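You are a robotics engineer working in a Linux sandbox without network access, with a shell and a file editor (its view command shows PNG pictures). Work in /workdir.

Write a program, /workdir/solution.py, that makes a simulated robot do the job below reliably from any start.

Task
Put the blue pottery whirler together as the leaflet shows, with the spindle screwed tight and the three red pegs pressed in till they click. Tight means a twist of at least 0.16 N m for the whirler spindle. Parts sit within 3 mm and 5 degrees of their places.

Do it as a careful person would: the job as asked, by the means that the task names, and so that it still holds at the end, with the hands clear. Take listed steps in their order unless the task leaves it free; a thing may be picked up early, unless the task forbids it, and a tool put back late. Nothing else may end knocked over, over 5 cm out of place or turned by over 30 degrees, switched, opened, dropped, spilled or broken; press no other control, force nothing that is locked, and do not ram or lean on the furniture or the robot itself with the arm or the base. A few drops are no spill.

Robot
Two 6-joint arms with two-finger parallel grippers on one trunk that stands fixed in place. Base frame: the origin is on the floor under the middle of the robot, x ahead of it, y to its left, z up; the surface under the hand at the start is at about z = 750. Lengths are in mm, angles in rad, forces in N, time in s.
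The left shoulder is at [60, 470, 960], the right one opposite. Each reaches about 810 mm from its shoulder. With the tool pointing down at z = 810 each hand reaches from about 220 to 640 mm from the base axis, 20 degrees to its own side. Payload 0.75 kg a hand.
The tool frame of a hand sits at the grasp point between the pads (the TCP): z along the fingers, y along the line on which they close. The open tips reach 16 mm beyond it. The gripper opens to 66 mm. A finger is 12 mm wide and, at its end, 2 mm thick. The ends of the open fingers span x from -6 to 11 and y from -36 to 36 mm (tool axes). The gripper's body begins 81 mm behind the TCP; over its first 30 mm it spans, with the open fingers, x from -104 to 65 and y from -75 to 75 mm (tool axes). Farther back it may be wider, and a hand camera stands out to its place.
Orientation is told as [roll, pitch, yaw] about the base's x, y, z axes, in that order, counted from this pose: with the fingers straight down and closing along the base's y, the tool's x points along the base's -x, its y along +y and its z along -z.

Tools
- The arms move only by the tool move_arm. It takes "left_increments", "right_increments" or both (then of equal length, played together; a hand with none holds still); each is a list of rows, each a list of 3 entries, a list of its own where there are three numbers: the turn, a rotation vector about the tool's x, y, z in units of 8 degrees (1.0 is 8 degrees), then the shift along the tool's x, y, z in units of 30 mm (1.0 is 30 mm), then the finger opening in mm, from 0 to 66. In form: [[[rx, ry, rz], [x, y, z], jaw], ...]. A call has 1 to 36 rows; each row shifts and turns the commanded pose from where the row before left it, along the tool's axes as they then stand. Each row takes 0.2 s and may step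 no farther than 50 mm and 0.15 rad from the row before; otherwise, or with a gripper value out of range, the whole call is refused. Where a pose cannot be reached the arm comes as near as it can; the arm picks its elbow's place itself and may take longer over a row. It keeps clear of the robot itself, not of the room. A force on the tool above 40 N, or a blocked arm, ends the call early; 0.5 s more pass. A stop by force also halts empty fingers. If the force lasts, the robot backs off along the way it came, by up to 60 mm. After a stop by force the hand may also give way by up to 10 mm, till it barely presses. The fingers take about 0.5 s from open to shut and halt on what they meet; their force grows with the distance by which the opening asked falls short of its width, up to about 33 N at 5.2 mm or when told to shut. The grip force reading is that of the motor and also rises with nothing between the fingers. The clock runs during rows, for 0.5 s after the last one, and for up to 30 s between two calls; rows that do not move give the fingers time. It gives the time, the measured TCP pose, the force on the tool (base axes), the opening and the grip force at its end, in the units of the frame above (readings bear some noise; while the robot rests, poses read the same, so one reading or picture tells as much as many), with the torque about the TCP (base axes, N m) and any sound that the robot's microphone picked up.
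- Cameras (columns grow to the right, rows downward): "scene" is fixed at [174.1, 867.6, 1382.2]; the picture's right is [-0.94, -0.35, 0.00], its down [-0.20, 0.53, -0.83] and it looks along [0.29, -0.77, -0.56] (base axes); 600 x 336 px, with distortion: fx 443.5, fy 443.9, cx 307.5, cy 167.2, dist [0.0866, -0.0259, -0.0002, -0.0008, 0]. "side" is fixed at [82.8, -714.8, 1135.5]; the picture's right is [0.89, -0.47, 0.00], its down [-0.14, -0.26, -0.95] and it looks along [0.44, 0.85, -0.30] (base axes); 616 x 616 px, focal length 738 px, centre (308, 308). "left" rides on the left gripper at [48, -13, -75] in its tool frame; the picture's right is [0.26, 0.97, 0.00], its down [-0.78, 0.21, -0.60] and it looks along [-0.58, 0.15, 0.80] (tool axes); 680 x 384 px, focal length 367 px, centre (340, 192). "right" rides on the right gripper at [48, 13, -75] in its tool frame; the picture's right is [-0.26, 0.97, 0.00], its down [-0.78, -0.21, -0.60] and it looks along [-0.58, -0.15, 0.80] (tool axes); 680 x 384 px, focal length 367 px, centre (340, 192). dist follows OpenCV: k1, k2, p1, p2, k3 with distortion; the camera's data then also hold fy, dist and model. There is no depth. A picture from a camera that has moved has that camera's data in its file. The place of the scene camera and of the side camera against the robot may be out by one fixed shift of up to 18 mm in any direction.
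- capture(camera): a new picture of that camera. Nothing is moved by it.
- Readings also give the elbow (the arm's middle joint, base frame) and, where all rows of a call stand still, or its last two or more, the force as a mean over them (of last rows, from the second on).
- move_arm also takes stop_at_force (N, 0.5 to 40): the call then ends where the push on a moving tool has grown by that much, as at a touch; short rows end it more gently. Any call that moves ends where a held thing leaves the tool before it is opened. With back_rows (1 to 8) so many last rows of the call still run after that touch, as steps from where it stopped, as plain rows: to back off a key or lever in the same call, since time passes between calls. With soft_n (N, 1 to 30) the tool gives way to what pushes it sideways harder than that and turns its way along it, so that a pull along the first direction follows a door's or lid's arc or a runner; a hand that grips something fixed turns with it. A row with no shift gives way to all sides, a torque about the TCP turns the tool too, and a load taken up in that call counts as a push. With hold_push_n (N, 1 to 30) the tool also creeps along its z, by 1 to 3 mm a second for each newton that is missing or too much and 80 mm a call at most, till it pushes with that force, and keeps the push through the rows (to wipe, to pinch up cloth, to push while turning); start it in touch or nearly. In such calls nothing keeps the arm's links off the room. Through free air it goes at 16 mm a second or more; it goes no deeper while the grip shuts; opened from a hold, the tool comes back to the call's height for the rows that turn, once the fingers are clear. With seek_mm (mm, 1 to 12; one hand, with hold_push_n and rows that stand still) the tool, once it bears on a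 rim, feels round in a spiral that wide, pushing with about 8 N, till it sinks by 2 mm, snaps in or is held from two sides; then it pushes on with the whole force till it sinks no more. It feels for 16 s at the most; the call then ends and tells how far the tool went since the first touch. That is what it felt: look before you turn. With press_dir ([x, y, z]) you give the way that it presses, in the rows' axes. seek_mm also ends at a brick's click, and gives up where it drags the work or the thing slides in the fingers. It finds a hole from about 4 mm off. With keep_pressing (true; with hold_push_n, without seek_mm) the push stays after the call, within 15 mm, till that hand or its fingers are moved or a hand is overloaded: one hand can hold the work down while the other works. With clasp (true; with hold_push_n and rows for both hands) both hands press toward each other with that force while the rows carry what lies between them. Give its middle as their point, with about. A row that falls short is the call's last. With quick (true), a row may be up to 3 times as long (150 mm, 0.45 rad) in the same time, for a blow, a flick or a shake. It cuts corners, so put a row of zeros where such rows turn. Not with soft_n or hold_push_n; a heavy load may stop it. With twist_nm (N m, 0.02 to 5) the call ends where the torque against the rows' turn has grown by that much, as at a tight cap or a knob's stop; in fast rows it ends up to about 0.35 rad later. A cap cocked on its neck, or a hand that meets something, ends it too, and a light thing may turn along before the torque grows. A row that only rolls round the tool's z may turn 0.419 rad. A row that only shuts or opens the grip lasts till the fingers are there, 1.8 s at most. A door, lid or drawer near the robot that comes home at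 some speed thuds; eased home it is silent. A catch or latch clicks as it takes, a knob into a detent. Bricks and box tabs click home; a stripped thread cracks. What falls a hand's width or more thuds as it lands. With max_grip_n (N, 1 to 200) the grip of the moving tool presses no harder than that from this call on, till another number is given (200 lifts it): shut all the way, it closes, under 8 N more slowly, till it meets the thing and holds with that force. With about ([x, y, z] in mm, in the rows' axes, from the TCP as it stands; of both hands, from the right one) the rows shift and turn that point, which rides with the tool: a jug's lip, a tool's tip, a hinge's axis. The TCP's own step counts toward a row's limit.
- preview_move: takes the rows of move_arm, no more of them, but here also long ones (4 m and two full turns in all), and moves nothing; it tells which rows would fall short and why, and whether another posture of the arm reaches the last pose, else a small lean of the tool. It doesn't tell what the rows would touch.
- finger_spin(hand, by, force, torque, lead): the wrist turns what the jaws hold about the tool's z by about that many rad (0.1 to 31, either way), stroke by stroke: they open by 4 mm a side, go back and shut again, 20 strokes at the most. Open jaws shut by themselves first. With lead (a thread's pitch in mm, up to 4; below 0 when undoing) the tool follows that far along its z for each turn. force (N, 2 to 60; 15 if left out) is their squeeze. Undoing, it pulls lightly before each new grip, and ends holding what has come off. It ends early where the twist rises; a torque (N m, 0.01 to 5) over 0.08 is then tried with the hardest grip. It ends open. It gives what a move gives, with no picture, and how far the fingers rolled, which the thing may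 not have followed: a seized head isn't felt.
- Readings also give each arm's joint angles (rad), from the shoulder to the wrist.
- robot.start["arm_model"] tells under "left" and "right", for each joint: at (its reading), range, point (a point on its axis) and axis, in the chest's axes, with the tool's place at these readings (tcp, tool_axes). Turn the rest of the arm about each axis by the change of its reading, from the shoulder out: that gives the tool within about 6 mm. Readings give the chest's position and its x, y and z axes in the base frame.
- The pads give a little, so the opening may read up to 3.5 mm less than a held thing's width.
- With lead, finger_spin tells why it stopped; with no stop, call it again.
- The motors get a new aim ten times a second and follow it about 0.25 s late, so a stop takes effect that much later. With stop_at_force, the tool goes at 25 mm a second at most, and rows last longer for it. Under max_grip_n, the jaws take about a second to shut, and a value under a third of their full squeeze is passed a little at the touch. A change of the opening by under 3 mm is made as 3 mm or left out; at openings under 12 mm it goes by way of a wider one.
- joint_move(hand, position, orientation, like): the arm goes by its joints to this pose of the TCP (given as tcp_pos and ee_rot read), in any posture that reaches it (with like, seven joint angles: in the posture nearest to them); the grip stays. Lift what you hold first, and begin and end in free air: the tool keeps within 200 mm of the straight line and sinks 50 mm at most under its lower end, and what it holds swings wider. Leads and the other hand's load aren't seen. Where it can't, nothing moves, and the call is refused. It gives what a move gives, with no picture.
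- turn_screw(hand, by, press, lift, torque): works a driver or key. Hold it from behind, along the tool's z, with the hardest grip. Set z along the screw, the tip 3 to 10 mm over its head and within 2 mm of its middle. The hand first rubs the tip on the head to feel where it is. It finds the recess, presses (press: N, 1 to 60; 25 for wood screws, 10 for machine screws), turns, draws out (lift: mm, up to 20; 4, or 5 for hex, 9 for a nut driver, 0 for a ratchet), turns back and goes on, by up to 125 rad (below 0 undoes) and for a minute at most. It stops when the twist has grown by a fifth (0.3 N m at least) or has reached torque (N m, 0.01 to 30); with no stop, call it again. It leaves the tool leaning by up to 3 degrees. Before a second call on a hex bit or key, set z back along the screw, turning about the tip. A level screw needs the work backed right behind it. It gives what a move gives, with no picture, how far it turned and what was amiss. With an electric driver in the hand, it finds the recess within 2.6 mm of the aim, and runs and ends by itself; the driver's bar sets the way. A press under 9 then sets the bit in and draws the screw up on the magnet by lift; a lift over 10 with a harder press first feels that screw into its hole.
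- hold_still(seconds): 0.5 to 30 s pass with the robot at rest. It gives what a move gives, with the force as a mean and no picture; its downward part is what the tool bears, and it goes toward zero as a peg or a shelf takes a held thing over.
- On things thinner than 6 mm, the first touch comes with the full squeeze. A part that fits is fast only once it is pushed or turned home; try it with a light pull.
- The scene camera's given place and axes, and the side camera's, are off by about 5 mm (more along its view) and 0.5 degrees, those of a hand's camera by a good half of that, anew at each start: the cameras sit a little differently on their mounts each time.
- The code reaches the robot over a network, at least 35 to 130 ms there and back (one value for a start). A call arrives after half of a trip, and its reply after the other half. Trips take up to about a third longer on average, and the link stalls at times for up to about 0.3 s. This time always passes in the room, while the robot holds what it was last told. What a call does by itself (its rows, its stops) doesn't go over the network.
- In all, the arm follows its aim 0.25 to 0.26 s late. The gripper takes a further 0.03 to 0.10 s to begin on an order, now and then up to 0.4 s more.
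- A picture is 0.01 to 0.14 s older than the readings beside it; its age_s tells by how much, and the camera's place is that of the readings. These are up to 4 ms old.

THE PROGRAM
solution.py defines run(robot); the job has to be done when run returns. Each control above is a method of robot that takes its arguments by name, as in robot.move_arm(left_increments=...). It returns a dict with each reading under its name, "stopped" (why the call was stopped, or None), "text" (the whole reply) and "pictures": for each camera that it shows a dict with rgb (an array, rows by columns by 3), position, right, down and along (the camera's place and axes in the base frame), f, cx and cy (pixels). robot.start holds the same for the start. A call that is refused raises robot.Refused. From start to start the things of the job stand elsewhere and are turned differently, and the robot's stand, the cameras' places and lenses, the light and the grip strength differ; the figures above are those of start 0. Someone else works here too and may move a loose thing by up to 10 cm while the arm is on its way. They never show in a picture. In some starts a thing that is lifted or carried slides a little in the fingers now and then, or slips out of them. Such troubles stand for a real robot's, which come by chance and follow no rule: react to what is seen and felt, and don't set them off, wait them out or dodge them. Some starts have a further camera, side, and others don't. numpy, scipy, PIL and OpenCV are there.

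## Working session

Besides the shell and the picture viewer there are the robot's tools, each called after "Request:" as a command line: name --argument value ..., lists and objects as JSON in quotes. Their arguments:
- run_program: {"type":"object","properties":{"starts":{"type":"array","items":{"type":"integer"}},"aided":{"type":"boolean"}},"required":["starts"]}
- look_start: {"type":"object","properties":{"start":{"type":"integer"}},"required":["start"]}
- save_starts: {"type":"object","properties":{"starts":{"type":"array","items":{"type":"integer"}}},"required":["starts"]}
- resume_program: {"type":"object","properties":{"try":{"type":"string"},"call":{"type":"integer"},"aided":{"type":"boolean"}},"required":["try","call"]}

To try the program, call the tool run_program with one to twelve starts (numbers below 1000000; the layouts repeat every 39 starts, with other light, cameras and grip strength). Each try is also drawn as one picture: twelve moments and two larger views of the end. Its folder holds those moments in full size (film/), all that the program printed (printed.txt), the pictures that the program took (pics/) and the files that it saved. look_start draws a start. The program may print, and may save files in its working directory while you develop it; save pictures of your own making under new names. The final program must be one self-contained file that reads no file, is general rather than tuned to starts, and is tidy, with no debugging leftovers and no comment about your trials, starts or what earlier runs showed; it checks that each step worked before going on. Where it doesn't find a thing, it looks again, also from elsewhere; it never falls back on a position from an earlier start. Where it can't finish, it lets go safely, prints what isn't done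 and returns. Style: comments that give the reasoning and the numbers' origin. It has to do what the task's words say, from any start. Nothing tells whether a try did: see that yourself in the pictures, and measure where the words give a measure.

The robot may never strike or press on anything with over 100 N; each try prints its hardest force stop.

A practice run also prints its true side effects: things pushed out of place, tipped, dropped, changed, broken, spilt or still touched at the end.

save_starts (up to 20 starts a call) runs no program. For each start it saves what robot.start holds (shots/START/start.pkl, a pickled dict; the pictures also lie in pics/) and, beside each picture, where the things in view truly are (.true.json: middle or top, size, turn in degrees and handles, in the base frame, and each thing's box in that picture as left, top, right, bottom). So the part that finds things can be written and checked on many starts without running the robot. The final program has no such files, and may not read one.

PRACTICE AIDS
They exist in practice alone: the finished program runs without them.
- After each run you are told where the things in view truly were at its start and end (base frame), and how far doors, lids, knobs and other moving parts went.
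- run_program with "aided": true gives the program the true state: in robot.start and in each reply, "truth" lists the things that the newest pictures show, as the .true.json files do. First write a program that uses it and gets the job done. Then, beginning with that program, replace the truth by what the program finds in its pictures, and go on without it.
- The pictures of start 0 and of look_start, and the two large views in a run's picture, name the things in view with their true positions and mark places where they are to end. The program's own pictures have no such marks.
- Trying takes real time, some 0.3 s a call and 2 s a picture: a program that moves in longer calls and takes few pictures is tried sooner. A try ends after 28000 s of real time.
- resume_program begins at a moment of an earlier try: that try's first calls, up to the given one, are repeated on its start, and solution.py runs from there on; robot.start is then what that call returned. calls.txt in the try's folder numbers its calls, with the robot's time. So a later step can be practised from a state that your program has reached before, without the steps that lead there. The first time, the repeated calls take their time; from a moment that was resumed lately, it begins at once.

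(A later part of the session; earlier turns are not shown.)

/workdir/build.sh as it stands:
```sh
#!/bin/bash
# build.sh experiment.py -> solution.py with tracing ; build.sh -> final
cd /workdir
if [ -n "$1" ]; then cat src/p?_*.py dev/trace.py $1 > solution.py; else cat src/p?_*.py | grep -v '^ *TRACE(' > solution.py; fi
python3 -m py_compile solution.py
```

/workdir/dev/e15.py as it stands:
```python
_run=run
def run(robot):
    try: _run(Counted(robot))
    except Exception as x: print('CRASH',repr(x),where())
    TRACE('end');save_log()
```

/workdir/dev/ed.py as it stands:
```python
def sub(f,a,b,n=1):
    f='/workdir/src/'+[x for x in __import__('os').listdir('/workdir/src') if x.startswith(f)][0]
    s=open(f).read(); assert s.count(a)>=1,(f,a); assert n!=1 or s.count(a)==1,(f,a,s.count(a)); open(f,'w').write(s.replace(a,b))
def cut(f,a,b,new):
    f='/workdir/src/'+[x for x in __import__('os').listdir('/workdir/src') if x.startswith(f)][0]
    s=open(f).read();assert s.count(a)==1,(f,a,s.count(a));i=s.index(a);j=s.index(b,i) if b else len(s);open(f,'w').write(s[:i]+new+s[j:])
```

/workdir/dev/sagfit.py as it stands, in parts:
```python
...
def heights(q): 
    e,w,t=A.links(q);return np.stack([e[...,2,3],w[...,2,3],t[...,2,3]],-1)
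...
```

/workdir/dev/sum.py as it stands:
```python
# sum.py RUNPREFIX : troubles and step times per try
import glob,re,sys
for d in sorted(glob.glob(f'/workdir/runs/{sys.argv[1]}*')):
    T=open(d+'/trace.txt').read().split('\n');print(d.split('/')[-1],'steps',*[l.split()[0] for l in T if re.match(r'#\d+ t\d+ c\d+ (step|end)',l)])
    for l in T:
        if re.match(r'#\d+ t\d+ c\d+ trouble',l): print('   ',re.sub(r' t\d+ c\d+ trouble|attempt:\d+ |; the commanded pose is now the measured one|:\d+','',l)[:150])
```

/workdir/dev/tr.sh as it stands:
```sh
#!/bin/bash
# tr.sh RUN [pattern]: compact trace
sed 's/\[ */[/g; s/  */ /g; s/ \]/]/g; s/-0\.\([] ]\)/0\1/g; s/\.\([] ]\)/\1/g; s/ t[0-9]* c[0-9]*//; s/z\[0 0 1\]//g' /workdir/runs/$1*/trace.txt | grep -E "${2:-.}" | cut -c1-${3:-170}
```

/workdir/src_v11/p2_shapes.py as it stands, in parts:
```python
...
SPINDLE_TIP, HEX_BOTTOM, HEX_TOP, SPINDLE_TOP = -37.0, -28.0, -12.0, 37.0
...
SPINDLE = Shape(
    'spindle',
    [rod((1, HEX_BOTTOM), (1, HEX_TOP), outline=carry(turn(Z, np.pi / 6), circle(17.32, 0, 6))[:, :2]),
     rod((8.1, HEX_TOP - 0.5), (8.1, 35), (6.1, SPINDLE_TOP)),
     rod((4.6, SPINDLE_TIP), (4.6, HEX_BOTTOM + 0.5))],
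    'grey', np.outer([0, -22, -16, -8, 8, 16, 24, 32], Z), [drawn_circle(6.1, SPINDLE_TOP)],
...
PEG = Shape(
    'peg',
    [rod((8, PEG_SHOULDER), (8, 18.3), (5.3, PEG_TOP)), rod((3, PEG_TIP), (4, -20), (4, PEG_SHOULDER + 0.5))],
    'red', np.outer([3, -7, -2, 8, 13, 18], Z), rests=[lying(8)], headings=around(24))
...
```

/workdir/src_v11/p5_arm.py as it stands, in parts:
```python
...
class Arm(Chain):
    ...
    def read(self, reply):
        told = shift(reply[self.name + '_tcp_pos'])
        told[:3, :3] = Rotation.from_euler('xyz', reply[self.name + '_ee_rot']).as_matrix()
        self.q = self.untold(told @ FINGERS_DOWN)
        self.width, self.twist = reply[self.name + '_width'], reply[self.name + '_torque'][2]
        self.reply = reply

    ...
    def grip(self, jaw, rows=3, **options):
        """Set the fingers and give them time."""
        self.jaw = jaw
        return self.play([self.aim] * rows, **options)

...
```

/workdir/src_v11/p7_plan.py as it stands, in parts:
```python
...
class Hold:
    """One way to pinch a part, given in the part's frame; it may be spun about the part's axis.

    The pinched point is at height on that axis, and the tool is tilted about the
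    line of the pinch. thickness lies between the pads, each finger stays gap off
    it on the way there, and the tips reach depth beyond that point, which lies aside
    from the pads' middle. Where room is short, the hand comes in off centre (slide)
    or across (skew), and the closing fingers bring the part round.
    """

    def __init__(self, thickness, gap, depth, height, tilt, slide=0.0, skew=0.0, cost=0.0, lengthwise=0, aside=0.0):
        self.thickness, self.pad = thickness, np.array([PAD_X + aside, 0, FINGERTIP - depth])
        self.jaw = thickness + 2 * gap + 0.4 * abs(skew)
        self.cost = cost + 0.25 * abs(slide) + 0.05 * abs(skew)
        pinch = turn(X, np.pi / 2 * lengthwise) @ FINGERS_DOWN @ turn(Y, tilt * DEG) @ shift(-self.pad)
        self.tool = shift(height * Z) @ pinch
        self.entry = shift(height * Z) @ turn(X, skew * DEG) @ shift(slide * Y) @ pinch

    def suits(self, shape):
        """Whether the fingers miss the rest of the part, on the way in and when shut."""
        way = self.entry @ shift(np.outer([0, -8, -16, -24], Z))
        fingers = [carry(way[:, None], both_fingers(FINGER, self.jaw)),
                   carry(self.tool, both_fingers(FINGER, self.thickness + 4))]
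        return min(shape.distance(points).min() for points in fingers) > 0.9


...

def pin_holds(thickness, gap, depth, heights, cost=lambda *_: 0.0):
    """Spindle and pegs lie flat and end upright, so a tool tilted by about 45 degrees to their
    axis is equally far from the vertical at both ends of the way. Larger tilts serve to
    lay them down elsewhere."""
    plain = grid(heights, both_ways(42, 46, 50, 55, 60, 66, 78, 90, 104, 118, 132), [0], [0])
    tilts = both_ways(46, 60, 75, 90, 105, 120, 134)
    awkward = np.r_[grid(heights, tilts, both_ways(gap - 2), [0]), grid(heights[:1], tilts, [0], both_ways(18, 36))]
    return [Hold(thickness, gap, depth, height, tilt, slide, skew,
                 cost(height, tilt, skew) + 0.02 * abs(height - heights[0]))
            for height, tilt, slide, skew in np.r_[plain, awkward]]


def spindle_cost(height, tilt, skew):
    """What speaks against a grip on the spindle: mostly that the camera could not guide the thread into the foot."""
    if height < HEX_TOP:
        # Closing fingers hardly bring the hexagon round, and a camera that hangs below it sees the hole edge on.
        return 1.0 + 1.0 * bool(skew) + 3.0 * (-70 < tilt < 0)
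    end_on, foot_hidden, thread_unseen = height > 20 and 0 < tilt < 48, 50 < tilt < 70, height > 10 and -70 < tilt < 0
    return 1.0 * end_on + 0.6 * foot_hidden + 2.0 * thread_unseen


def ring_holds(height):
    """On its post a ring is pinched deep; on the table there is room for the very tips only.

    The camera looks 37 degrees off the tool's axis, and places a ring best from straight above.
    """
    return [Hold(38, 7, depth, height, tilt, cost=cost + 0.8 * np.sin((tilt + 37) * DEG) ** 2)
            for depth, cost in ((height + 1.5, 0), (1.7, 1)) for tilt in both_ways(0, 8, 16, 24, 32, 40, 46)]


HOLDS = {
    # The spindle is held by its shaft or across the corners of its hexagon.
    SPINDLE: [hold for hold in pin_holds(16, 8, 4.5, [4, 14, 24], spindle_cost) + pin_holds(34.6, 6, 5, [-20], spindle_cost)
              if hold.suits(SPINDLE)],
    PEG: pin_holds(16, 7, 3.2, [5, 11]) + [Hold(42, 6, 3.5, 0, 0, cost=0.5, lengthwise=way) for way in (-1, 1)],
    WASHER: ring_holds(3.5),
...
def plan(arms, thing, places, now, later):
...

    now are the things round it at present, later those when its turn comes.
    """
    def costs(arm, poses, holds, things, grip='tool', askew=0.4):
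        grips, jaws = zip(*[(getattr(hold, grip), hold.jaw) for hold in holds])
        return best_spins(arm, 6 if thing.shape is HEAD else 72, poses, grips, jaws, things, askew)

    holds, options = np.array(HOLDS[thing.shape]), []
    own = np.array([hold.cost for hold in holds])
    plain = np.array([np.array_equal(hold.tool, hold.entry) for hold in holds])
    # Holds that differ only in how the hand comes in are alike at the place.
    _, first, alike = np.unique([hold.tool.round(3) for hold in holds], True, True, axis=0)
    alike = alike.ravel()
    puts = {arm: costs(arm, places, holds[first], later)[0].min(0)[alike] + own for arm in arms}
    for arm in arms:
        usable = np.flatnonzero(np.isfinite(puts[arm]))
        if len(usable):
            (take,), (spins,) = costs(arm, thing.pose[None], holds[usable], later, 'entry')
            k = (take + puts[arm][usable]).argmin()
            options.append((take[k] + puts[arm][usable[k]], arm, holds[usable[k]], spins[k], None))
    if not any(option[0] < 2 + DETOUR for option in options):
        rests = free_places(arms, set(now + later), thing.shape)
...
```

View /workdir/runs/070_start503/film.png

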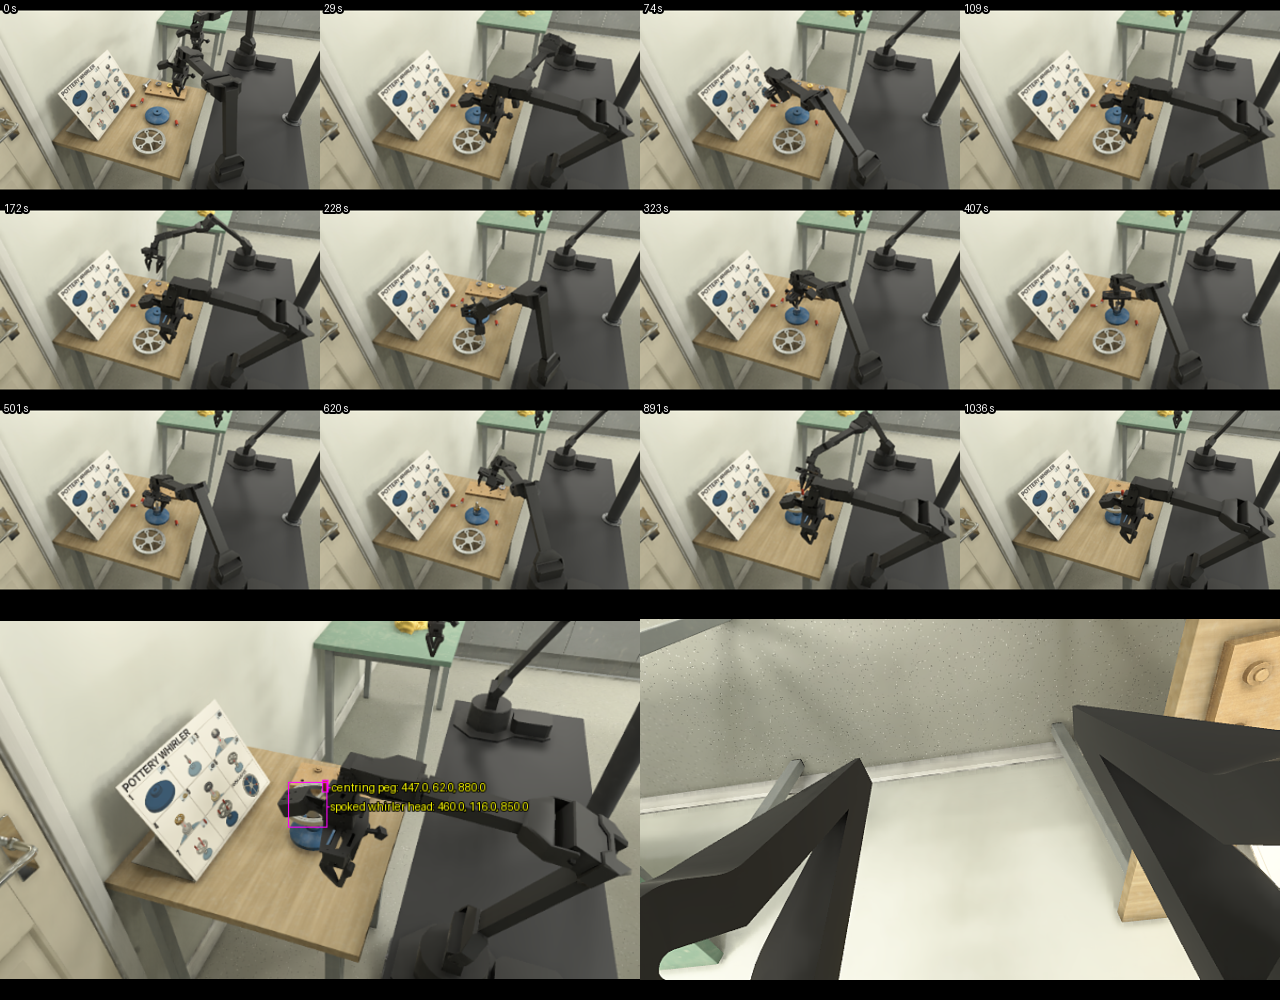

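```bash
cd /workdir; cat dev/last.py; cat dev/lastlook.py; ls runs/070_start503 runs/070_start503/pics | head -30; head -c 1500 runs/070_start503/calls.txt; grep -c . runs/070_start503/calls.txt
```

```text
# last.py run n [cols] [scale] : sheet of the last n hand pictures
import sys,glob,cv2,numpy as np
run=sys.argv[1];fs=sorted(f for f in glob.glob(f'/workdir/runs/{run}/pics/*.png') if f.endswith(('left.png','right.png')))
if ',' in sys.argv[2]: fs=[f for f in fs if str(int(f.split('/')[-1].split('_')[0])) in sys.argv[2].split(',')]
else: fs=fs[-int(sys.argv[2]):]
cols=int(sys.argv[3]) if len(sys.argv)>3 else 2;sc=float(sys.argv[4]) if len(sys.argv)>4 else .8
ims=[cv2.putText(cv2.imread(f),f.split('/')[-1][:-4],(5,375),0,.7,(0,255,255),2) for f in fs]
while len(ims)%cols: ims.append(ims[0]*0)
cv2.imwrite('/tmp/a.png',cv2.resize(np.vstack([np.hstack(ims[i:i+cols]) for i in range(0,len(ims),cols)]),None,fx=sc,fy=sc,interpolation=cv2.INTER_AREA))
exec(open('/workdir/dev/tv.py').read())
import re
for run in sys.argv[1:]:
    for m in re.finditer(r'#(\d+) \S+ \S+ before <peg \[(.*?)\]',open(f'/workdir/runs/{run}/trace.txt').read()):
        v=look(run,int(m[1]));c=np.array(m[2].split(),float);t=min([t for t in v.things if t.shape is PEG],key=lambda t:norm(spot(t.pose)-c))
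        if lean(t.pose)<.5: continue
        t.pose=shift(spot(t.pose))@turn(Z,np.arctan2(t.pose[1,2],t.pose[0,2]))@lying(0)
        v=v.past([o for o in v.things if o is not t and o.shape is PEG])
        a=Hands.refit(t,v,turns=spread(12,6)*DEG);b=Hands.refit(Thing(PEG,a.pose@END_FOR_END),v,2)
        print(run,m[1],f'sight {unit(v.eye-t.middle)@t.pose[:3,2]:5.2f} | {a.match:.2f} {a.tint:.2f} | {b.match:.2f} {b.tint:.2f} | {a.match-b.match:5.2f} {a.tint-b.tint:5.2f}')
runs/070_start503:
calls.txt
film
film.png
pics
printed.txt
solution.py

runs/070_start503/pics:
000_left.json
000_left.png
000_right.json
000_right.png
000_scene.json
000_scene.png
000_side.json
000_side.png
006_right.json
006_right.png
009_right.json
009_right.png
012_right.json
012_right.png
014_right.json
014_right.png
017_right.json
017_right.png
019_right.json
019_right.png
022_right.json
1 1.8 s joint_move
2 5.0 s move_arm
3 5.8 s joint_move
4 8.4 s move_arm
5 8.4 s capture
6 13.4 s move_arm
7 13.5 s capture
8 20.7 s move_arm
9 20.7 s capture
10 25.0 s move_arm
11 25.1 s capture
12 29.1 s move_arm
13 29.2 s capture
14 33.6 s move_arm
15 33.7 s capture
16 36.4 s move_arm
17 36.6 s capture
18 45.0 s move_arm
19 45.1 s capture
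20 50.0 s move_arm
21 54.8 s move_arm
22 54.9 s capture
23 62.6 s move_arm
24 62.6 s capture
25 69.2 s move_arm
26 69.2 s capture
27 74.2 s move_arm
28 74.3 s capture
29 80.2 s move_arm
30 80.3 s capture
31 83.9 s move_arm
32 84.0 s capture
33 87.5 s move_arm
34 87.6 s capture
35 94.6 s move_arm
36 94.7 s capture
37 109.3 s move_arm
38 113.1 s move_arm
39 113.2 s capture
40 117.1 s move_arm
41 117.2 s capture
42 123.4 s move_arm
43 127.2 s move_arm
44 127.2 s capture
45 161.0 s move_arm
46 166.2 s move_arm
47 166.3 s capture
48 172.5 s move_arm
49 172.5 s capture
50 174.1 s move_arm
51 174.9 s move_arm
52 175.9 s move_arm
53 176.6 s move_arm
54 177.4 s move_arm
55 178.2 s move_arm
56 179.8 s move_arm
57 181.3 s move_arm
58 181.4 s capture
59 189.8 s move_arm
60 192.9 s move_arm
61 193.7 s move_arm
62 193.7 s capture
63 195.0 s move_arm
64 195.9 s move_arm
65 196.9 s move_arm
66 197.7 s move_arm
67 198.5 s move_arm
68 200.2 s move_arm
69 201.1 s move_arm
70 201.8 s move_arm
71 202.6 s move_arm
72 203.6 s move_arm
73 204.7 s move_arm
74 206.1 s move_arm
75 207.3 s move_arm
76 208.6 s move_arm
77 215.5 s move_arm
78 218.7 s move_arm
79 218.8 487
```

```bash
cd /workdir; ls runs/070_start503/pics | grep png | sed -n 22,45p | tr '\n' ' '; sed -n 45,125p runs/070_start503/calls.txt | grep capture | tr '\n' ';'
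```

```text
056_right.png 060_left.png 064_right.png 067_right.png 076_right.png 081_right.png 100_left.png 102_left.png 104_left.png 109_left.png 111_left.png 113_left.png 117_right.png 121_left.png 123_left.png 126_left.png 134_left.png 140_left.png 152_left.png 164_left.png 171_left.png 177_left.png 185_left.png 202_left.png 47 166.3 s capture;49 172.5 s capture;58 181.4 s capture;62 193.7 s capture;79 218.8 s capture;81 221.6 s capture;83 225.5 s capture;87 229.9 s capture;89 231.5 s capture;91 234.2 s capture;94 244.6 s capture;97 252.8 s capture;99 263.3 s capture;101 268.7 s capture;109 276.8 s capture;114 290.0 s capture;125 302.6 s capture;
```

```bash
cd /workdir; python3 dev/last.py 070_start503 64,67,76,81,100,102 2 1
```

```text
(no output)
```

View /tmp/a.png

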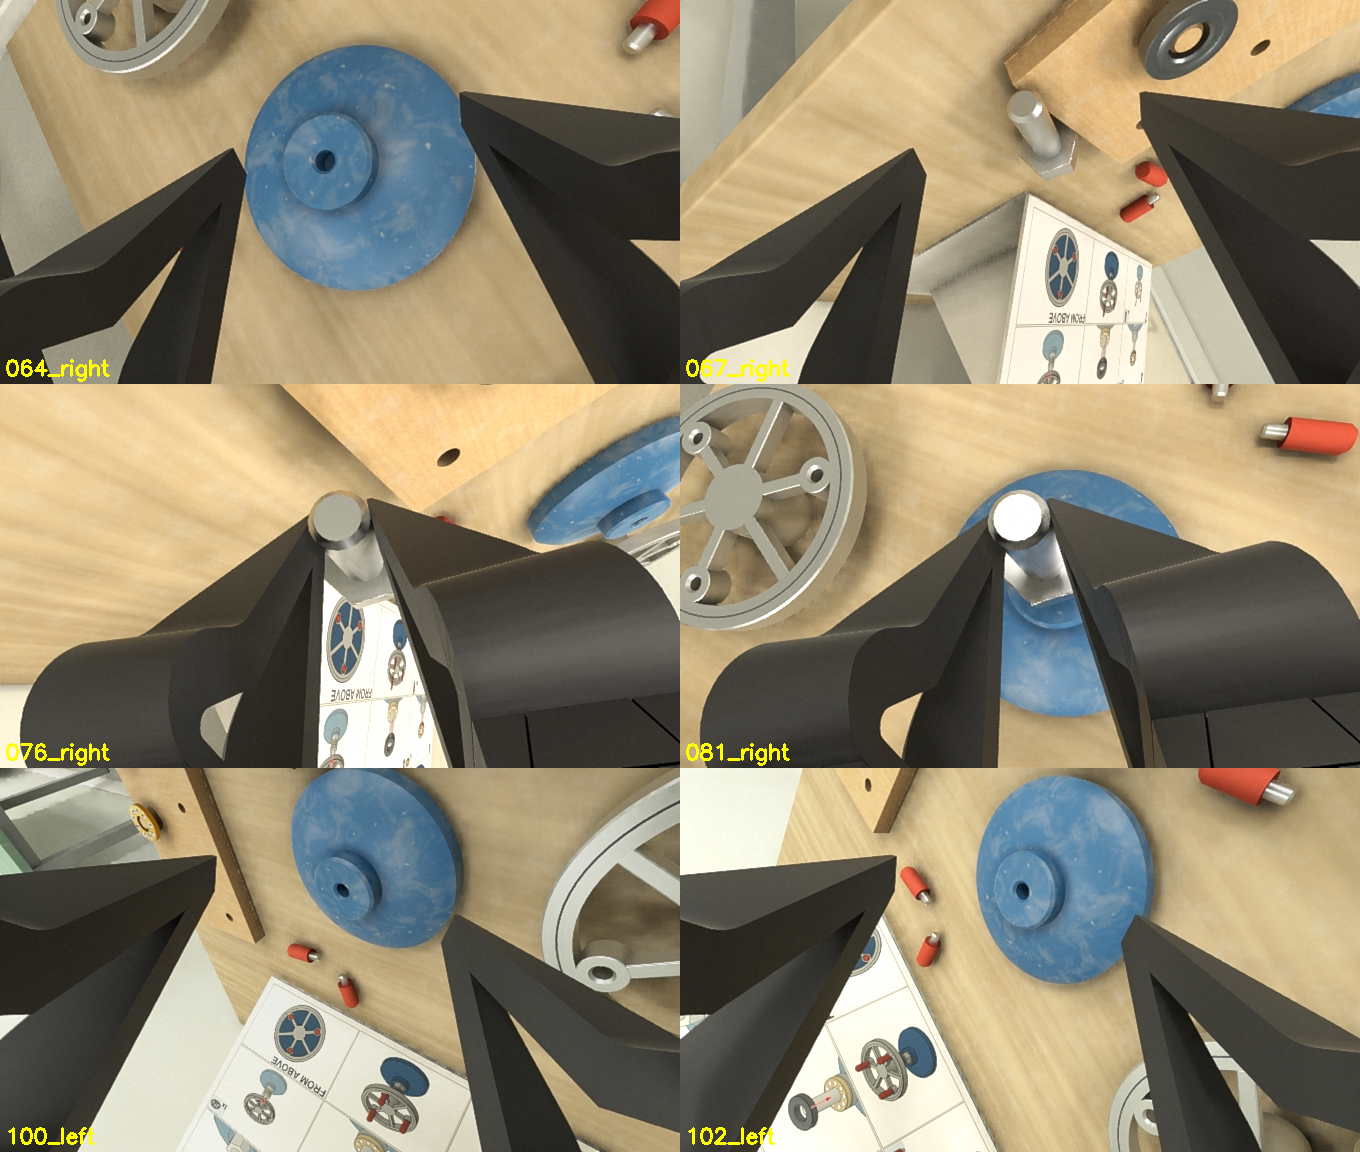

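```bash
cd /workdir; python3 - <<'EOF'
exec(open('dev/ed.py').read())
sub('p7','''    or across (skew), and the closing fingers bring the part round.
    """

    def __init__(self, thickness, gap, depth, height, tilt, slide=0.0, skew=0.0, cost=0.0, lengthwise=0, aside=0.0):
''','''    or across (skew), and the closing fingers bring the part round. cost speaks against
    the hold for any purpose, risk only against putting the part on the whirler with it.
    """

    def __init__(self, thickness, gap, depth, height, tilt, slide=0.0, skew=0.0, cost=0.0, risk=0.0,
                 lengthwise=0, aside=0.0):
''')
sub('p7',"        self.cost = cost + 0.25 * abs(slide) + 0.05 * abs(skew)\n","        self.cost, self.risk = cost + 0.25 * abs(slide) + 0.05 * abs(skew), risk\n")
sub('p7',"def pin_holds(thickness, gap, depth, heights, cost=lambda *_: 0.0):","def pin_holds(thickness, gap, depth, heights, cost=0.0, risk=lambda *_: 0.0):")
sub('p7',"                 cost(height, tilt, skew) + 0.02 * abs(height - heights[0]))","                 cost * (1 + bool(skew)) + 0.02 * abs(height - heights[0]), risk(height, tilt))")
cut('p7','def spindle_cost(','def ring_holds(','''def thread_risk(height, tilt):
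    """How poorly the camera can guide the spindle's thread into the foot with a grip."""
    camera_low = -70 < tilt < 0
    if height < HEX_TOP:
        return 3.0 * camera_low  # From below the hexagon it sees the hole edge on.
    # Held by the shaft's end, each degree of swing moves the thread by a millimetre: a new grip is the safer way.
    by_end, thread_unseen, foot_hidden = height > 20, height > 10 and camera_low, 50 < tilt < 70
    return 5.0 * by_end + 2.0 * thread_unseen + 0.6 * foot_hidden


''')
cut('p7','    # The spindle is held by its shaft','    PEG: pin_holds','''    # The spindle is held by its shaft, or across the corners of its hexagon, which closing fingers hardly bring round.
    SPINDLE: [hold for hold in pin_holds(16, 8, 4.5, [4, 14, 24], 0.0, thread_risk)
              + pin_holds(34.6, 6, 5, [-20], 1.0, thread_risk) if hold.suits(SPINDLE)],
''')
sub('p7',"    own = np.array([hold.cost for hold in holds])\n","    own, risks = np.transpose([(hold.cost, hold.risk) for hold in holds])\n")
sub('p7',"[0].min(0)[alike] + own for arm in arms}","[0].min(0)[alike] + own + risks for arm in arms}")
EOF
./build.sh; python3 dev/unused.py; (OMP_NUM_THREADS=1 timeout 500 python3 dev/dry4.py 1 $(seq 0 19) > /tmp/d1.txt &  OMP_NUM_THREADS=1 timeout 500 python3 dev/dry4.py 1 $(seq 20 38) > /tmp/d2.txt; wait); cat /tmp/d1.txt /tmp/d2.txt | sed 's/<[^>]*>//g; s/FAIL stop.*//' | cut -c1-150
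```

```text
attr set()
long []
2450 131271
0 3s [0] spR4.2(w35j47)[h-20 t-50] 
1 25s peL4.3> foL1.9 [140] spR1.7[h4 t42] 
2 3s [0] spL3.2[h4 t66] 
3 22s foL0.1 [40] spR5.1[h4 t-104]> spL2.4[h4 t66] 
4 4s [0] spL4.1[h4 t-66] 
5 3s [0] spL4.0(w16j39)[h4 t60] 
6 6s foL0.1 [34] spR2.3[h4 t-50] 
7 4s [0] spL2.9[h4 t-60] 
8 4s foL0.4 [69] spR4.0[h4 t66] 
9 14s foL0.1 [36] spR8.4(w16j32)[h4 t105]> spR2.2[h4 t-50] 
10 3s [0] spR3.0[h4 t-55] 
11 3s [0] spR3.4[h4 t66] 
12 9s [0] spR5.9[h4 t104]> spL2.2[h4 t-50] 
13 4s [0] spL2.3[h4 t66] 
14 4s [0] spR2.4[h4 t-50] 
15 4s [0] spR1.6[h4 t-42] 
16 5s [0] spR4.6(w16j32)[h14 t-46] 
17 10s [0] spL5.6[h4 t-104]> spL2.1[h4 t-50] 
18 4s [0] spR2.6[h4 t55] 
19 4s [0] spL2.5[h4 t55] 
20 12s [0] spL5.2[h4 t-104]> spL2.2[h4 t-50] 
21 10s foL0.2 [60] spR5.7[h4 t90]> spR2.2[h4 t-50] 
22 3s [0] spL2.9[h4 t66] 
23 4s [0] spL6.3(w16j39)[h4 t-60] 
24 8s [0] spR7.3(w35j47)[h-20 t118]> spL2.2[h4 t-50] 
25 8s [0] spR7.0[h4 t90]> spR2.2[h4 t-50] 
26 24s peL4.4> foL0.5 [80] spR4.1[h4 t-66] 
27 8s [0] spR6.1[h14 t118]> spL2.5[h4 t66] 
28 4s [0] spR1.7[h4 t42] 
29 5s foL0.1 [34] spR3.1[h4 t55] 
30 4s [0] spR2.9[h4 t-55] 
31 8s [0] spL7.3(w35j47)[h-20 t132]> spL2.1[h4 t-50] 
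32 24s peL4.3> foL0.7 [100] spR3.0[h4 t-50] 
33 3s [0] spR2.3[h4 t60] 
34 4s [0] spL3.9[h4 t66] 
35 4s [0] spR4.2[h14 t-42] 
36 9s [0] spL9.5(w35j47)[h-20 t105]> spL2.1[h4 t-50] 
37 10s [0] spL5.9[h4 t-104]> spL2.1[h4 t-46] 
38 26s peR4.4> foL0.8 [134] spR11.8(w35j61)[h-20 t134]> spL2.7[h4 t-50] 
```

```bash
cd /workdir; ./build.sh dev/e15.py
```

```text
(no output)
```

Request:
run_program --starts '[542,523,581,562]'

```text
start 542: the program ran to its end; ended at 997 s after 465 calls; force stops 0; side effects: none; picture: runs/071_start542/film.png
truly, at the start (base frame, mm): bearing washer middle [390.0, -147.0, 779.0], turned 95.0 degrees; ball ring middle [465.0, -141.0, 780.0], turned 95.0 degrees; bearing washer middle [540.0, -135.0, 779.0], turned 95.0 degrees; spoked whirler head middle [430.0, 314.0, 770.0], turned 94.0 degrees; whirler spindle middle [616.0, -122.0, 771.0], turned -15.0 degrees; centring peg middle [615.0, 81.0, 758.0], turned -165.0 degrees; centring peg middle [341.0, 138.0, 758.0], turned 116.0 degrees; centring peg middle [587.0, 28.0, 758.0], turned 100.0 degrees; whirler parts board middle [478.0, -110.0, 765.0], turned -85.0 degrees; cast whirler foot middle [460.0, 115.0, 771.0], turned -90.0 degrees
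truly, at the end (base frame, mm): bearing washer middle [458.0, 117.0, 826.0], turned -148.0 degrees; ball ring middle [457.0, 116.0, 819.0], turned 29.0 degrees; bearing washer middle [457.0, 116.0, 811.0], turned 59.0 degrees; spoked whirler head middle [458.0, 116.0, 850.0], turned 167.0 degrees; whirler spindle middle [458.0, 116.0, 821.0], turned 104.0 degrees; centring peg middle [511.0, 132.0, 880.0], turned 57.0 degrees; centring peg middle [417.0, 155.0, 880.0], turned -135.0 degrees; centring peg middle [444.0, 63.0, 880.0], turned 171.0 degrees
Done: spindle screwed tight
Done: first washer
Done: ball ring
Done: second washer
Trouble: the peg is not between the fingers
Done: head
Done: first peg
Done: second peg
Done: third peg

start 523: the program ran to its end; ended at 866 s after 420 calls; force stops 0; side effects: none; picture: runs/071_start523/film.png
truly, at the start (base frame, mm): bearing washer middle [336.0, -141.0, 779.0], turned 98.0 degrees; ball ring middle [410.0, -131.0, 780.0], turned 98.0 degrees; bearing washer middle [484.0, -121.0, 779.0], turned 98.0 degrees; spoked whirler head middle [543.0, 302.0, 770.0], turned 0.0 degrees; whirler spindle middle [560.0, -149.0, 763.0], turned -37.0 degrees; centring peg middle [342.0, 86.0, 758.0], turned 77.0 degrees; centring peg middle [577.0, 117.0, 758.0], turned 168.0 degrees; centring peg middle [363.0, 247.0, 758.0], turned -175.0 degrees; whirler parts board middle [421.0, -99.0, 765.0], turned -82.0 degrees; cast whirler foot middle [460.0, 115.0, 771.0], turned -90.0 degrees
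truly, at the end (base frame, mm): bearing washer middle [461.0, 114.0, 811.0], turned 117.0 degrees; ball ring middle [461.0, 114.0, 819.0], turned 27.0 degrees; bearing washer middle [461.0, 115.0, 826.0], turned 43.0 degrees; spoked whirler head middle [461.0, 114.0, 850.0], turned 49.0 degrees; whirler spindle middle [461.0, 114.0, 821.0], turned 131.0 degrees; centring peg middle [450.0, 59.0, 880.0], turned -82.0 degrees; centring peg middle [419.0, 150.0, 880.0], turned 25.0 degrees; centring peg middle [513.0, 133.0, 880.0], turned 85.0 degrees
Done: spindle screwed tight
Done: first washer
Done: ball ring
Done: second washer
Done: head
Done: first peg
Done: second peg
Done: third peg

start 581: the program ran to its end; ended at 1026 s after 473 calls; force stops 0; side effects: none; picture: runs/071_start581/film.png
truly, at the start (base frame, mm): bearing washer middle [391.0, -147.0, 779.0], turned 95.0 degrees; ball ring middle [465.0, -141.0, 780.0], turned 95.0 degrees; bearing washer middle [540.0, -135.0, 779.0], turned 95.0 degrees; spoked whirler head middle [430.0, 314.0, 770.0], turned 95.0 degrees; whirler spindle middle [616.0, -121.0, 771.0], turned -15.0 degrees; centring peg middle [615.0, 82.0, 758.0], turned -165.0 degrees; centring peg middle [341.0, 138.0, 758.0], turned 116.0 degrees; centring peg middle [587.0, 29.0, 758.0], turned 100.0 degrees; cast whirler foot middle [460.0, 115.0, 771.0], turned -90.0 degrees; whirler parts board middle [478.0, -110.0, 765.0], turned -85.0 degrees
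truly, at the end (base frame, mm): bearing washer middle [460.0, 115.0, 826.0], turned -156.0 degrees; ball ring middle [461.0, 115.0, 819.0], turned 6.0 degrees; bearing washer middle [460.0, 115.0, 811.0], turned 94.0 degrees; spoked whirler head middle [460.0, 116.0, 850.0], turned 167.0 degrees; whirler spindle middle [460.0, 115.0, 821.0], turned 103.0 degrees; centring peg middle [447.0, 61.0, 880.0], turned -98.0 degrees; centring peg middle [419.0, 153.0, 880.0], turned -107.0 degrees; centring peg middle [513.0, 132.0, 880.0], turned -153.0 degrees
Done: spindle screwed tight
Trouble: stopped in row 10 (right hand): the held thing left the tool; the commanded pose is now the measured one
Done: first washer
Done: ball ring
Done: second washer
Done: head
Done: first peg
Done: second peg
Done: third peg

start 562: the program ran to its end; ended at 864 s after 414 calls; force stops 0; side effects: none; picture: runs/071_start562/film.png
truly, at the start (base frame, mm): bearing washer middle [336.0, -141.0, 779.0], turned 98.0 degrees; ball ring middle [410.0, -131.0, 780.0], turned 98.0 degrees; bearing washer middle [484.0, -121.0, 779.0], turned 98.0 degrees; spoked whirler head middle [543.0, 302.0, 770.0], turned -1.0 degrees; whirler spindle middle [560.0, -149.0, 763.0], turned -37.0 degrees; centring peg middle [342.0, 86.0, 758.0], turned 77.0 degrees; centring peg middle [577.0, 117.0, 758.0], turned 168.0 degrees; centring peg middle [363.0, 247.0, 758.0], turned -175.0 degrees; cast whirler foot middle [460.0, 115.0, 771.0], turned -90.0 degrees; whirler parts board middle [421.0, -99.0, 765.0], turned -82.0 degrees; leaflet middle [748.0, 154.0, 883.0], turned -93.0 degrees
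truly, at the end (base frame, mm): bearing washer middle [458.0, 115.0, 826.0], turned 119.0 degrees; ball ring middle [458.0, 115.0, 819.0], turned 24.0 degrees; bearing washer middle [458.0, 115.0, 811.0], turned 48.0 degrees; spoked whirler head middle [458.0, 115.0, 850.0], turned 51.0 degrees; whirler spindle middle [458.0, 115.0, 821.0], turned 124.0 degrees; centring peg middle [414.0, 150.0, 880.0], turned -151.0 degrees; centring peg middle [449.0, 60.0, 880.0], turned 67.0 degrees; centring peg middle [510.0, 135.0, 880.0], turned 84.0 degrees
truly, parts that move: door lever turns from 0 (shut) to 40 (open) degrees: -0 at the start, -0 to -0 on the way, -0 at the end
Done: spindle screwed tight
Done: first washer
Done: ball ring
Done: second washer
Done: head
Done: first peg
Done: second peg
Done: third peg
```

```bash
cd /workdir; for s in 542 523 581 562; do dev/tr.sh 071_start$s "plan <spindle|before <spindle|load <spindle|inserted 2.00|trouble" 200; echo; done; python3 dev/sum.py 071; dev/tr.sh 071_start542 | grep -B8 -A12 "trouble" | grep -v fallen
```

```text
#50 plan <spindle [610.07 -117.53 771] z[-0.26 -0.94 0.21]> 3.79 right H(w16 jaw32 h14 tilt-42 c0.2) P[0 0 0] None
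#55 before <spindle [610.07 -117.53 771] z[-0.26 -0.94 0.21]> [spindle [610.5 -116.4 768.73] z[-0.24 -0.96 0.16] m0.80 v1.00 t0.95]
#63 load <spindle [-3.4 0 20.96] z[0.67 0 -0.74]> P[-5.67 -0.29 20.92]z[0.66 0 -0.75] [spindle [608.83 -117.03 809.79] z[-0.24 -0.95 0.19] m0.90 v0.46 t0.97]
#68 load <spindle [-5.67 -0.29 20.92] z[0.66 0 -0.75]> P[-5.25 -0.24 20.64]z[0.65 0 -0.76] [spindle [453.79 119.14 838.9]  m0.80 v0.46 t0.81]
#74 inserted 2.00 [-0.46 -1.12 -1.38]
#319 trouble the peg is not between the fingers attempt:2431 ready_pegs:2147 relay:2131 take:1720 grasp:1716

#47 plan <spindle [561 -151.22 763.3] z[-0.61 -0.78 -0.14]> 5.21 right H(w16 jaw32 h14 tilt-46 c1.7) P[0 0 0] None
#51 before <spindle [561 -151.22 763.3] z[-0.61 -0.78 -0.14]> [spindle [561.27 -150.27 760.86] z[-0.6 -0.78 -0.16] m0.85 v1.00 t0.85]
#62 load <spindle [-5.17 0 21.5] z[0.72 0 -0.69]> P[-7.14 0.03 21.35]z[0.71 0 -0.7] [spindle [562.88 -153.38 804.41] z[-0.61 -0.78 -0.14] m0.89 v0.48 t0.91]
#68 load <spindle [-7.14 0.03 21.35] z[0.71 0 -0.7]> P[-7.14 0.03 21.35]z[0.71 0 -0.7] [spindle [462.56 112.03 834.69] z[0.01 0 1] m0.84 v0.48 t0.97]
#77 inserted 2.00 [-0.9 -0.3 -2.38]

#49 plan <spindle [612.8 -117.17 771] z[-0.29 -0.93 0.21]> 3.74 right H(w16 jaw32 h14 tilt-42 c0.2) P[0 0 0] None
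#53 before <spindle [612.8 -117.17 771] z[-0.29 -0.93 0.21]> [spindle [610.71 -116.31 768.75] z[-0.24 -0.96 0.16] m0.85 v1.00 t0.97]
#62 load <spindle [-5.08 0 21.82] z[0.67 0 -0.74]> P[-7.44 -0.11 21.99]z[0.62 0 -0.78] [spindle [608.03 -117.12 808.18] z[-0.22 -0.96 0.2] m0.92 v0.52 t0.97]
#66 load <spindle [-7.44 -0.11 21.99] z[0.62 0 -0.78]> P[-7.44 -0.11 21.99]z[0.62 0 -0.78] [spindle [454.42 120.24 838.1]  m0.91 v0.52 t0.97]
#77 inserted 2.00 [-0.09 -0.59 -1.73]
#172 trouble stopped in row 10 (right hand): the held thing left the tool; the commanded pose is now the measured one attempt:2431 slip_on:2087 insert:1993 travel:1118 go:1020

#47 plan <spindle [560.32 -151.57 763.3] z[-0.6 -0.79 -0.14]> 5.34 right H(w16 jaw32 h14 tilt-46 c1.7) P[0 0 0] None
#51 before <spindle [560.32 -151.57 763.3] z[-0.6 -0.79 -0.14]> [spindle [560.93 -151.37 761.21] z[-0.61 -0.78 -0.16] m0.73 v1.00 t0.85]
#61 load <spindle [-5.61 0 21.87] z[0.72 0 -0.69]> P[-7.07 -0.08 21.79]z[0.7 -0.02 -0.71] [spindle [564.25 -155.2 806.53] z[-0.58 -0.8 -0.13] m0.83 v0.46 t0.97]
#67 load <spindle [-7.07 -0.08 21.79] z[0.7 -0.02 -0.71]> P[-6.83 0.05 21.22]z[0.7 -0.02 -0.71] [spindle [461.73 112.69 837.94] z[0.01 -0.01 1] m0.80 v0.47 t0.97]
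#74 inserted 2.00 [-0.7 -0.77 -1.7]

071_start523 steps #47 #162 #190 #225 #255 #311 #344 #381 #416 #420
071_start542 steps #50 #161 #191 #221 #261 #374 #403 #432 #461 #465
    #319 the peg is not between the fingers ready_pegs relay take grasp
071_start562 steps #47 #150 #182 #220 #259 #305 #341 #376 #410 #414
071_start581 steps #49 #156 #215 #254 #287 #369 #399 #436 #469 #473
    #172 stopped in row 10 (right hand): the held thing left the tool slip_on insert travel go
#299 lower [0.23 -0.57 -0.16] [-3.6 5.4 2.6] 14.40 left
#300 released [-0.28 0.48 -0.07]
#302 plan <peg [360.29 194.69 758] z[0.5 0.87 0]> 1.85 left H(w16 jaw30 h5 tilt-42 c0.0) P[0 0 0] None
#302 plan <peg [608.86 84.96 758] z[0.97 0.26 0]> 6.34 left H(w42 jaw54 h0 tilt29 c0.5) P[0 0 0] P[346.06 139.26 758]z[-0.5 -0.87 0]
#305 before <peg [608.86 84.96 758] z[0.97 0.26 0]> [peg [608.04 85.36 756.9] z[0.97 0.26 0] m0.79 v1.00 t0.95]
#315 at [0.66 -0.12 1.46] [7.6 -3.7 -2.6]
#316 gripped 0.00 [2.93 -0.35 1.86] [-7.7 4 -0.2]
#317 released [2.03 0.41 0.49]
#319 trouble the peg is not between the fingers attempt:2431 ready_pegs:2147 relay:2131 take:1720 grasp:1716
#325 search 0.88 [peg [595.64 18.24 758.38] z[0.84 0.54 0] m0.85 v1.00 t0.79] 2 True [peg [596.07 17.5 757.56] z[0.83 0.56 0] m0.80 v1.00 t0.77]
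#325 search 0.70 [peg [604.67 23.06 757.18] z[-0.85 -0.53 0] m0.61 v1.00 t0.77] 2 True [peg [605.1 22.75 756.78] z[-0.84 -0.55 0] m0.62 v1.00 t0.78]
#325 plan <peg [387.65 41.32 758] z[-1 0 0]> 1.86 left H(w16 jaw30 h5 tilt-46 c0.0) P[0 0 0] None
#325 plan <peg [360.29 194.69 758] z[0.5 0.87 0]> 1.85 left H(w16 jaw30 h5 tilt-42 c0.0) P[0 0 0] None
#325 plan <peg [595.64 18.24 758] z[0.84 0.54 0]> 6.70 left H(w42 jaw54 h0 tilt29 c0.5) P[0 0 0] P[346.06 139.26 758]z[-0.5 -0.87 0]
#327 before <peg [595.64 18.24 758] z[0.84 0.54 0]> [peg [594.56 18.17 757.28] z[0.84 0.54 0] m0.97 v1.00 t0.92]
#334 at [1.42 -0.72 0.32] [-9.1 6.5 0.8]
#335 gripped 40.80 [0.09 0.1 -0.72] [-2.9 1.7 0.1]
#336 lifted 40.80 [5.5 -4.6 -4.4] [-1.41 27.09 6.58 -8.37 0.18 7.44]
#340 lower [0.28 -0.07 9.5] [-2.1 3.9 3] 40.80 left
#341 lower [0.27 -0.58 4.2] [1.3 -0.9 3.5] 40.80 left
#342 lower [-0.17 -0.18 -0.57] [-3.5 3.2 3.4] 40.80 left
```

```bash
cd /workdir; ./build.sh; python3 dev/unused.py; grep -c TRACE solution.py; rm -rf src_v11; cp -r src src_v11; cp solution.py src_v11/final_solution.txt; md5sum solution.py
```

```text
attr set()
long []
2450 131271
0
9a4c49b707b7a21ee224991caaa7be2c  solution.py
```

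Request:
run_program --starts '[600,601,602,603]'

```text
start 600: the program ran to its end; ended at 806 s after 400 calls; force stops 0; side effects: none; picture: runs/072_start600/film.png
truly, at the start (base frame, mm): bearing washer middle [331.0, -132.0, 779.0], turned 94.0 degrees; ball ring middle [405.0, -127.0, 780.0], turned 94.0 degrees; bearing washer middle [480.0, -123.0, 779.0], turned 94.0 degrees; spoked whirler head middle [435.0, 280.0, 770.0], turned -133.0 degrees; whirler spindle middle [558.0, -33.0, 771.0], turned -68.0 degrees; centring peg middle [404.0, -250.0, 758.0], turned -14.0 degrees; centring peg middle [303.0, 129.0, 758.0], turned -142.0 degrees; centring peg middle [306.0, -201.0, 758.0], turned 139.0 degrees; cast whirler foot middle [410.0, 65.0, 771.0], turned -90.0 degrees; whirler parts board middle [419.0, -97.0, 765.0], turned -86.0 degrees; leaflet middle [714.0, 40.0, 883.0], turned -89.0 degrees
truly, at the end (base frame, mm): bearing washer middle [409.0, 65.0, 811.0], turned -47.0 degrees; ball ring middle [409.0, 65.0, 819.0], turned -15.0 degrees; bearing washer middle [408.0, 65.0, 826.0], turned 94.0 degrees; spoked whirler head middle [408.0, 65.0, 850.0], turned -79.0 degrees; whirler spindle middle [408.0, 65.0, 821.0], turned 92.0 degrees; centring peg middle [463.0, 76.0, 880.0], turned -114.0 degrees; centring peg middle [391.0, 13.0, 880.0], turned 33.0 degrees; centring peg middle [372.0, 107.0, 880.0], turned -102.0 degrees
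Done: spindle screwed tight
Done: first washer
Done: ball ring
Done: second washer
Done: head
Done: first peg
Done: second peg
Done: third peg

start 601: the program ran to its end; ended at 841 s after 397 calls; force stops 0; side effects: none; picture: runs/072_start601/film.png
truly, at the start (base frame, mm): bearing washer middle [336.0, -141.0, 779.0], turned 98.0 degrees; ball ring middle [410.0, -131.0, 780.0], turned 98.0 degrees; bearing washer middle [484.0, -121.0, 779.0], turned 98.0 degrees; spoked whirler head middle [543.0, 302.0, 770.0], turned 0.0 degrees; whirler spindle middle [560.0, -149.0, 763.0], turned -37.0 degrees; centring peg middle [342.0, 86.0, 758.0], turned 77.0 degrees; centring peg middle [577.0, 117.0, 758.0], turned 168.0 degrees; centring peg middle [363.0, 247.0, 758.0], turned -175.0 degrees; whirler parts board middle [421.0, -99.0, 765.0], turned -82.0 degrees; cast whirler foot middle [460.0, 115.0, 771.0], turned -90.0 degrees
truly, at the end (base frame, mm): bearing washer middle [459.0, 115.0, 826.0], turned 28.0 degrees; ball ring middle [460.0, 115.0, 819.0], turned 22.0 degrees; bearing washer middle [460.0, 115.0, 811.0], turned 42.0 degrees; spoked whirler head middle [459.0, 115.0, 850.0], turned 47.0 degrees; whirler spindle middle [459.0, 115.0, 821.0], turned 98.0 degrees; centring peg middle [446.0, 60.0, 880.0], turned -73.0 degrees; centring peg middle [418.0, 152.0, 880.0], turned 60.0 degrees; centring peg middle [512.0, 131.0, 880.0], turned 83.0 degrees
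Done: spindle screwed tight
Done: first washer
Done: ball ring
Done: second washer
Done: head
Done: first peg
Done: second peg
Done: third peg

start 602: the program ran to its end; ended at 870 s after 431 calls; force stops 0; side effects: none; picture: runs/072_start602/film.png
truly, at the start (base frame, mm): bearing washer middle [339.0, -114.0, 779.0], turned 86.0 degrees; ball ring middle [414.0, -119.0, 780.0], turned 86.0 degrees; bearing washer middle [489.0, -125.0, 779.0], turned 86.0 degrees; spoked whirler head middle [457.0, 331.0, 770.0], turned 2.0 degrees; whirler spindle middle [588.0, 164.0, 763.0], turned -1.0 degrees; centring peg middle [300.0, -203.0, 758.0], turned 23.0 degrees; centring peg middle [389.0, 3.0, 758.0], turned 45.0 degrees; centring peg middle [287.0, 146.0, 758.0], turned 132.0 degrees; cast whirler foot middle [460.0, 115.0, 771.0], turned -90.0 degrees; whirler parts board middle [431.0, -91.0, 765.0], turned -94.0 degrees; leaflet middle [754.0, 91.0, 883.0], turned -83.0 degrees
truly, at the end (base frame, mm): bearing washer middle [459.0, 116.0, 811.0], turned 108.0 degrees; ball ring middle [458.0, 116.0, 819.0], turned -171.0 degrees; bearing washer middle [458.0, 116.0, 826.0], turned 35.0 degrees; spoked whirler head middle [458.0, 116.0, 850.0], turned -39.0 degrees; whirler spindle middle [458.0, 116.0, 821.0], turned 87.0 degrees; centring peg middle [403.0, 124.0, 880.0], turned -80.0 degrees; centring peg middle [478.0, 63.0, 880.0], turned 170.0 degrees; centring peg middle [493.0, 158.0, 880.0], turned 55.0 degrees
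Done: spindle screwed tight
Done: first washer
Done: ball ring
Done: second washer
Done: head
Done: first peg
Done: second peg
Done: third peg

start 603: the program ran to its end; ended at 964 s after 443 calls; force stops 0; side effects: none; picture: runs/072_start603/film.png
truly, at the start (base frame, mm): bearing washer middle [391.0, -134.0, 779.0], turned 83.0 degrees; ball ring middle [465.0, -143.0, 780.0], turned 83.0 degrees; bearing washer middle [540.0, -152.0, 779.0], turned 83.0 degrees; spoked whirler head middle [484.0, 308.0, 770.0], turned 124.0 degrees; whirler spindle middle [321.0, -22.0, 763.0], turned 1.0 degrees; centring peg middle [342.0, 152.0, 758.0], turned -109.0 degrees; centring peg middle [294.0, -145.0, 758.0], turned 49.0 degrees; centring peg middle [528.0, 6.0, 758.0], turned -155.0 degrees; cast whirler foot middle [460.0, 115.0, 771.0], turned -90.0 degrees; whirler parts board middle [484.0, -115.0, 765.0], turned -97.0 degrees; leaflet middle [773.0, 144.0, 883.0], turned -90.0 degrees
truly, at the end (base frame, mm): bearing washer middle [455.0, 119.0, 826.0], turned -157.0 degrees; ball ring middle [456.0, 119.0, 819.0], turned -171.0 degrees; bearing washer middle [456.0, 119.0, 811.0], turned 170.0 degrees; spoked whirler head middle [455.0, 119.0, 850.0], turned 173.0 degrees; whirler spindle middle [456.0, 119.0, 821.0], turned 120.0 degrees; centring peg middle [507.0, 140.0, 880.0], turned -130.0 degrees; centring peg middle [449.0, 64.0, 880.0], turned -127.0 degrees; centring peg middle [411.0, 153.0, 880.0], turned -114.0 degrees
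Done: spindle screwed tight
Done: first washer
Done: ball ring
Done: second washer
Done: head
Done: first peg
Done: second peg
Done: third peg
```

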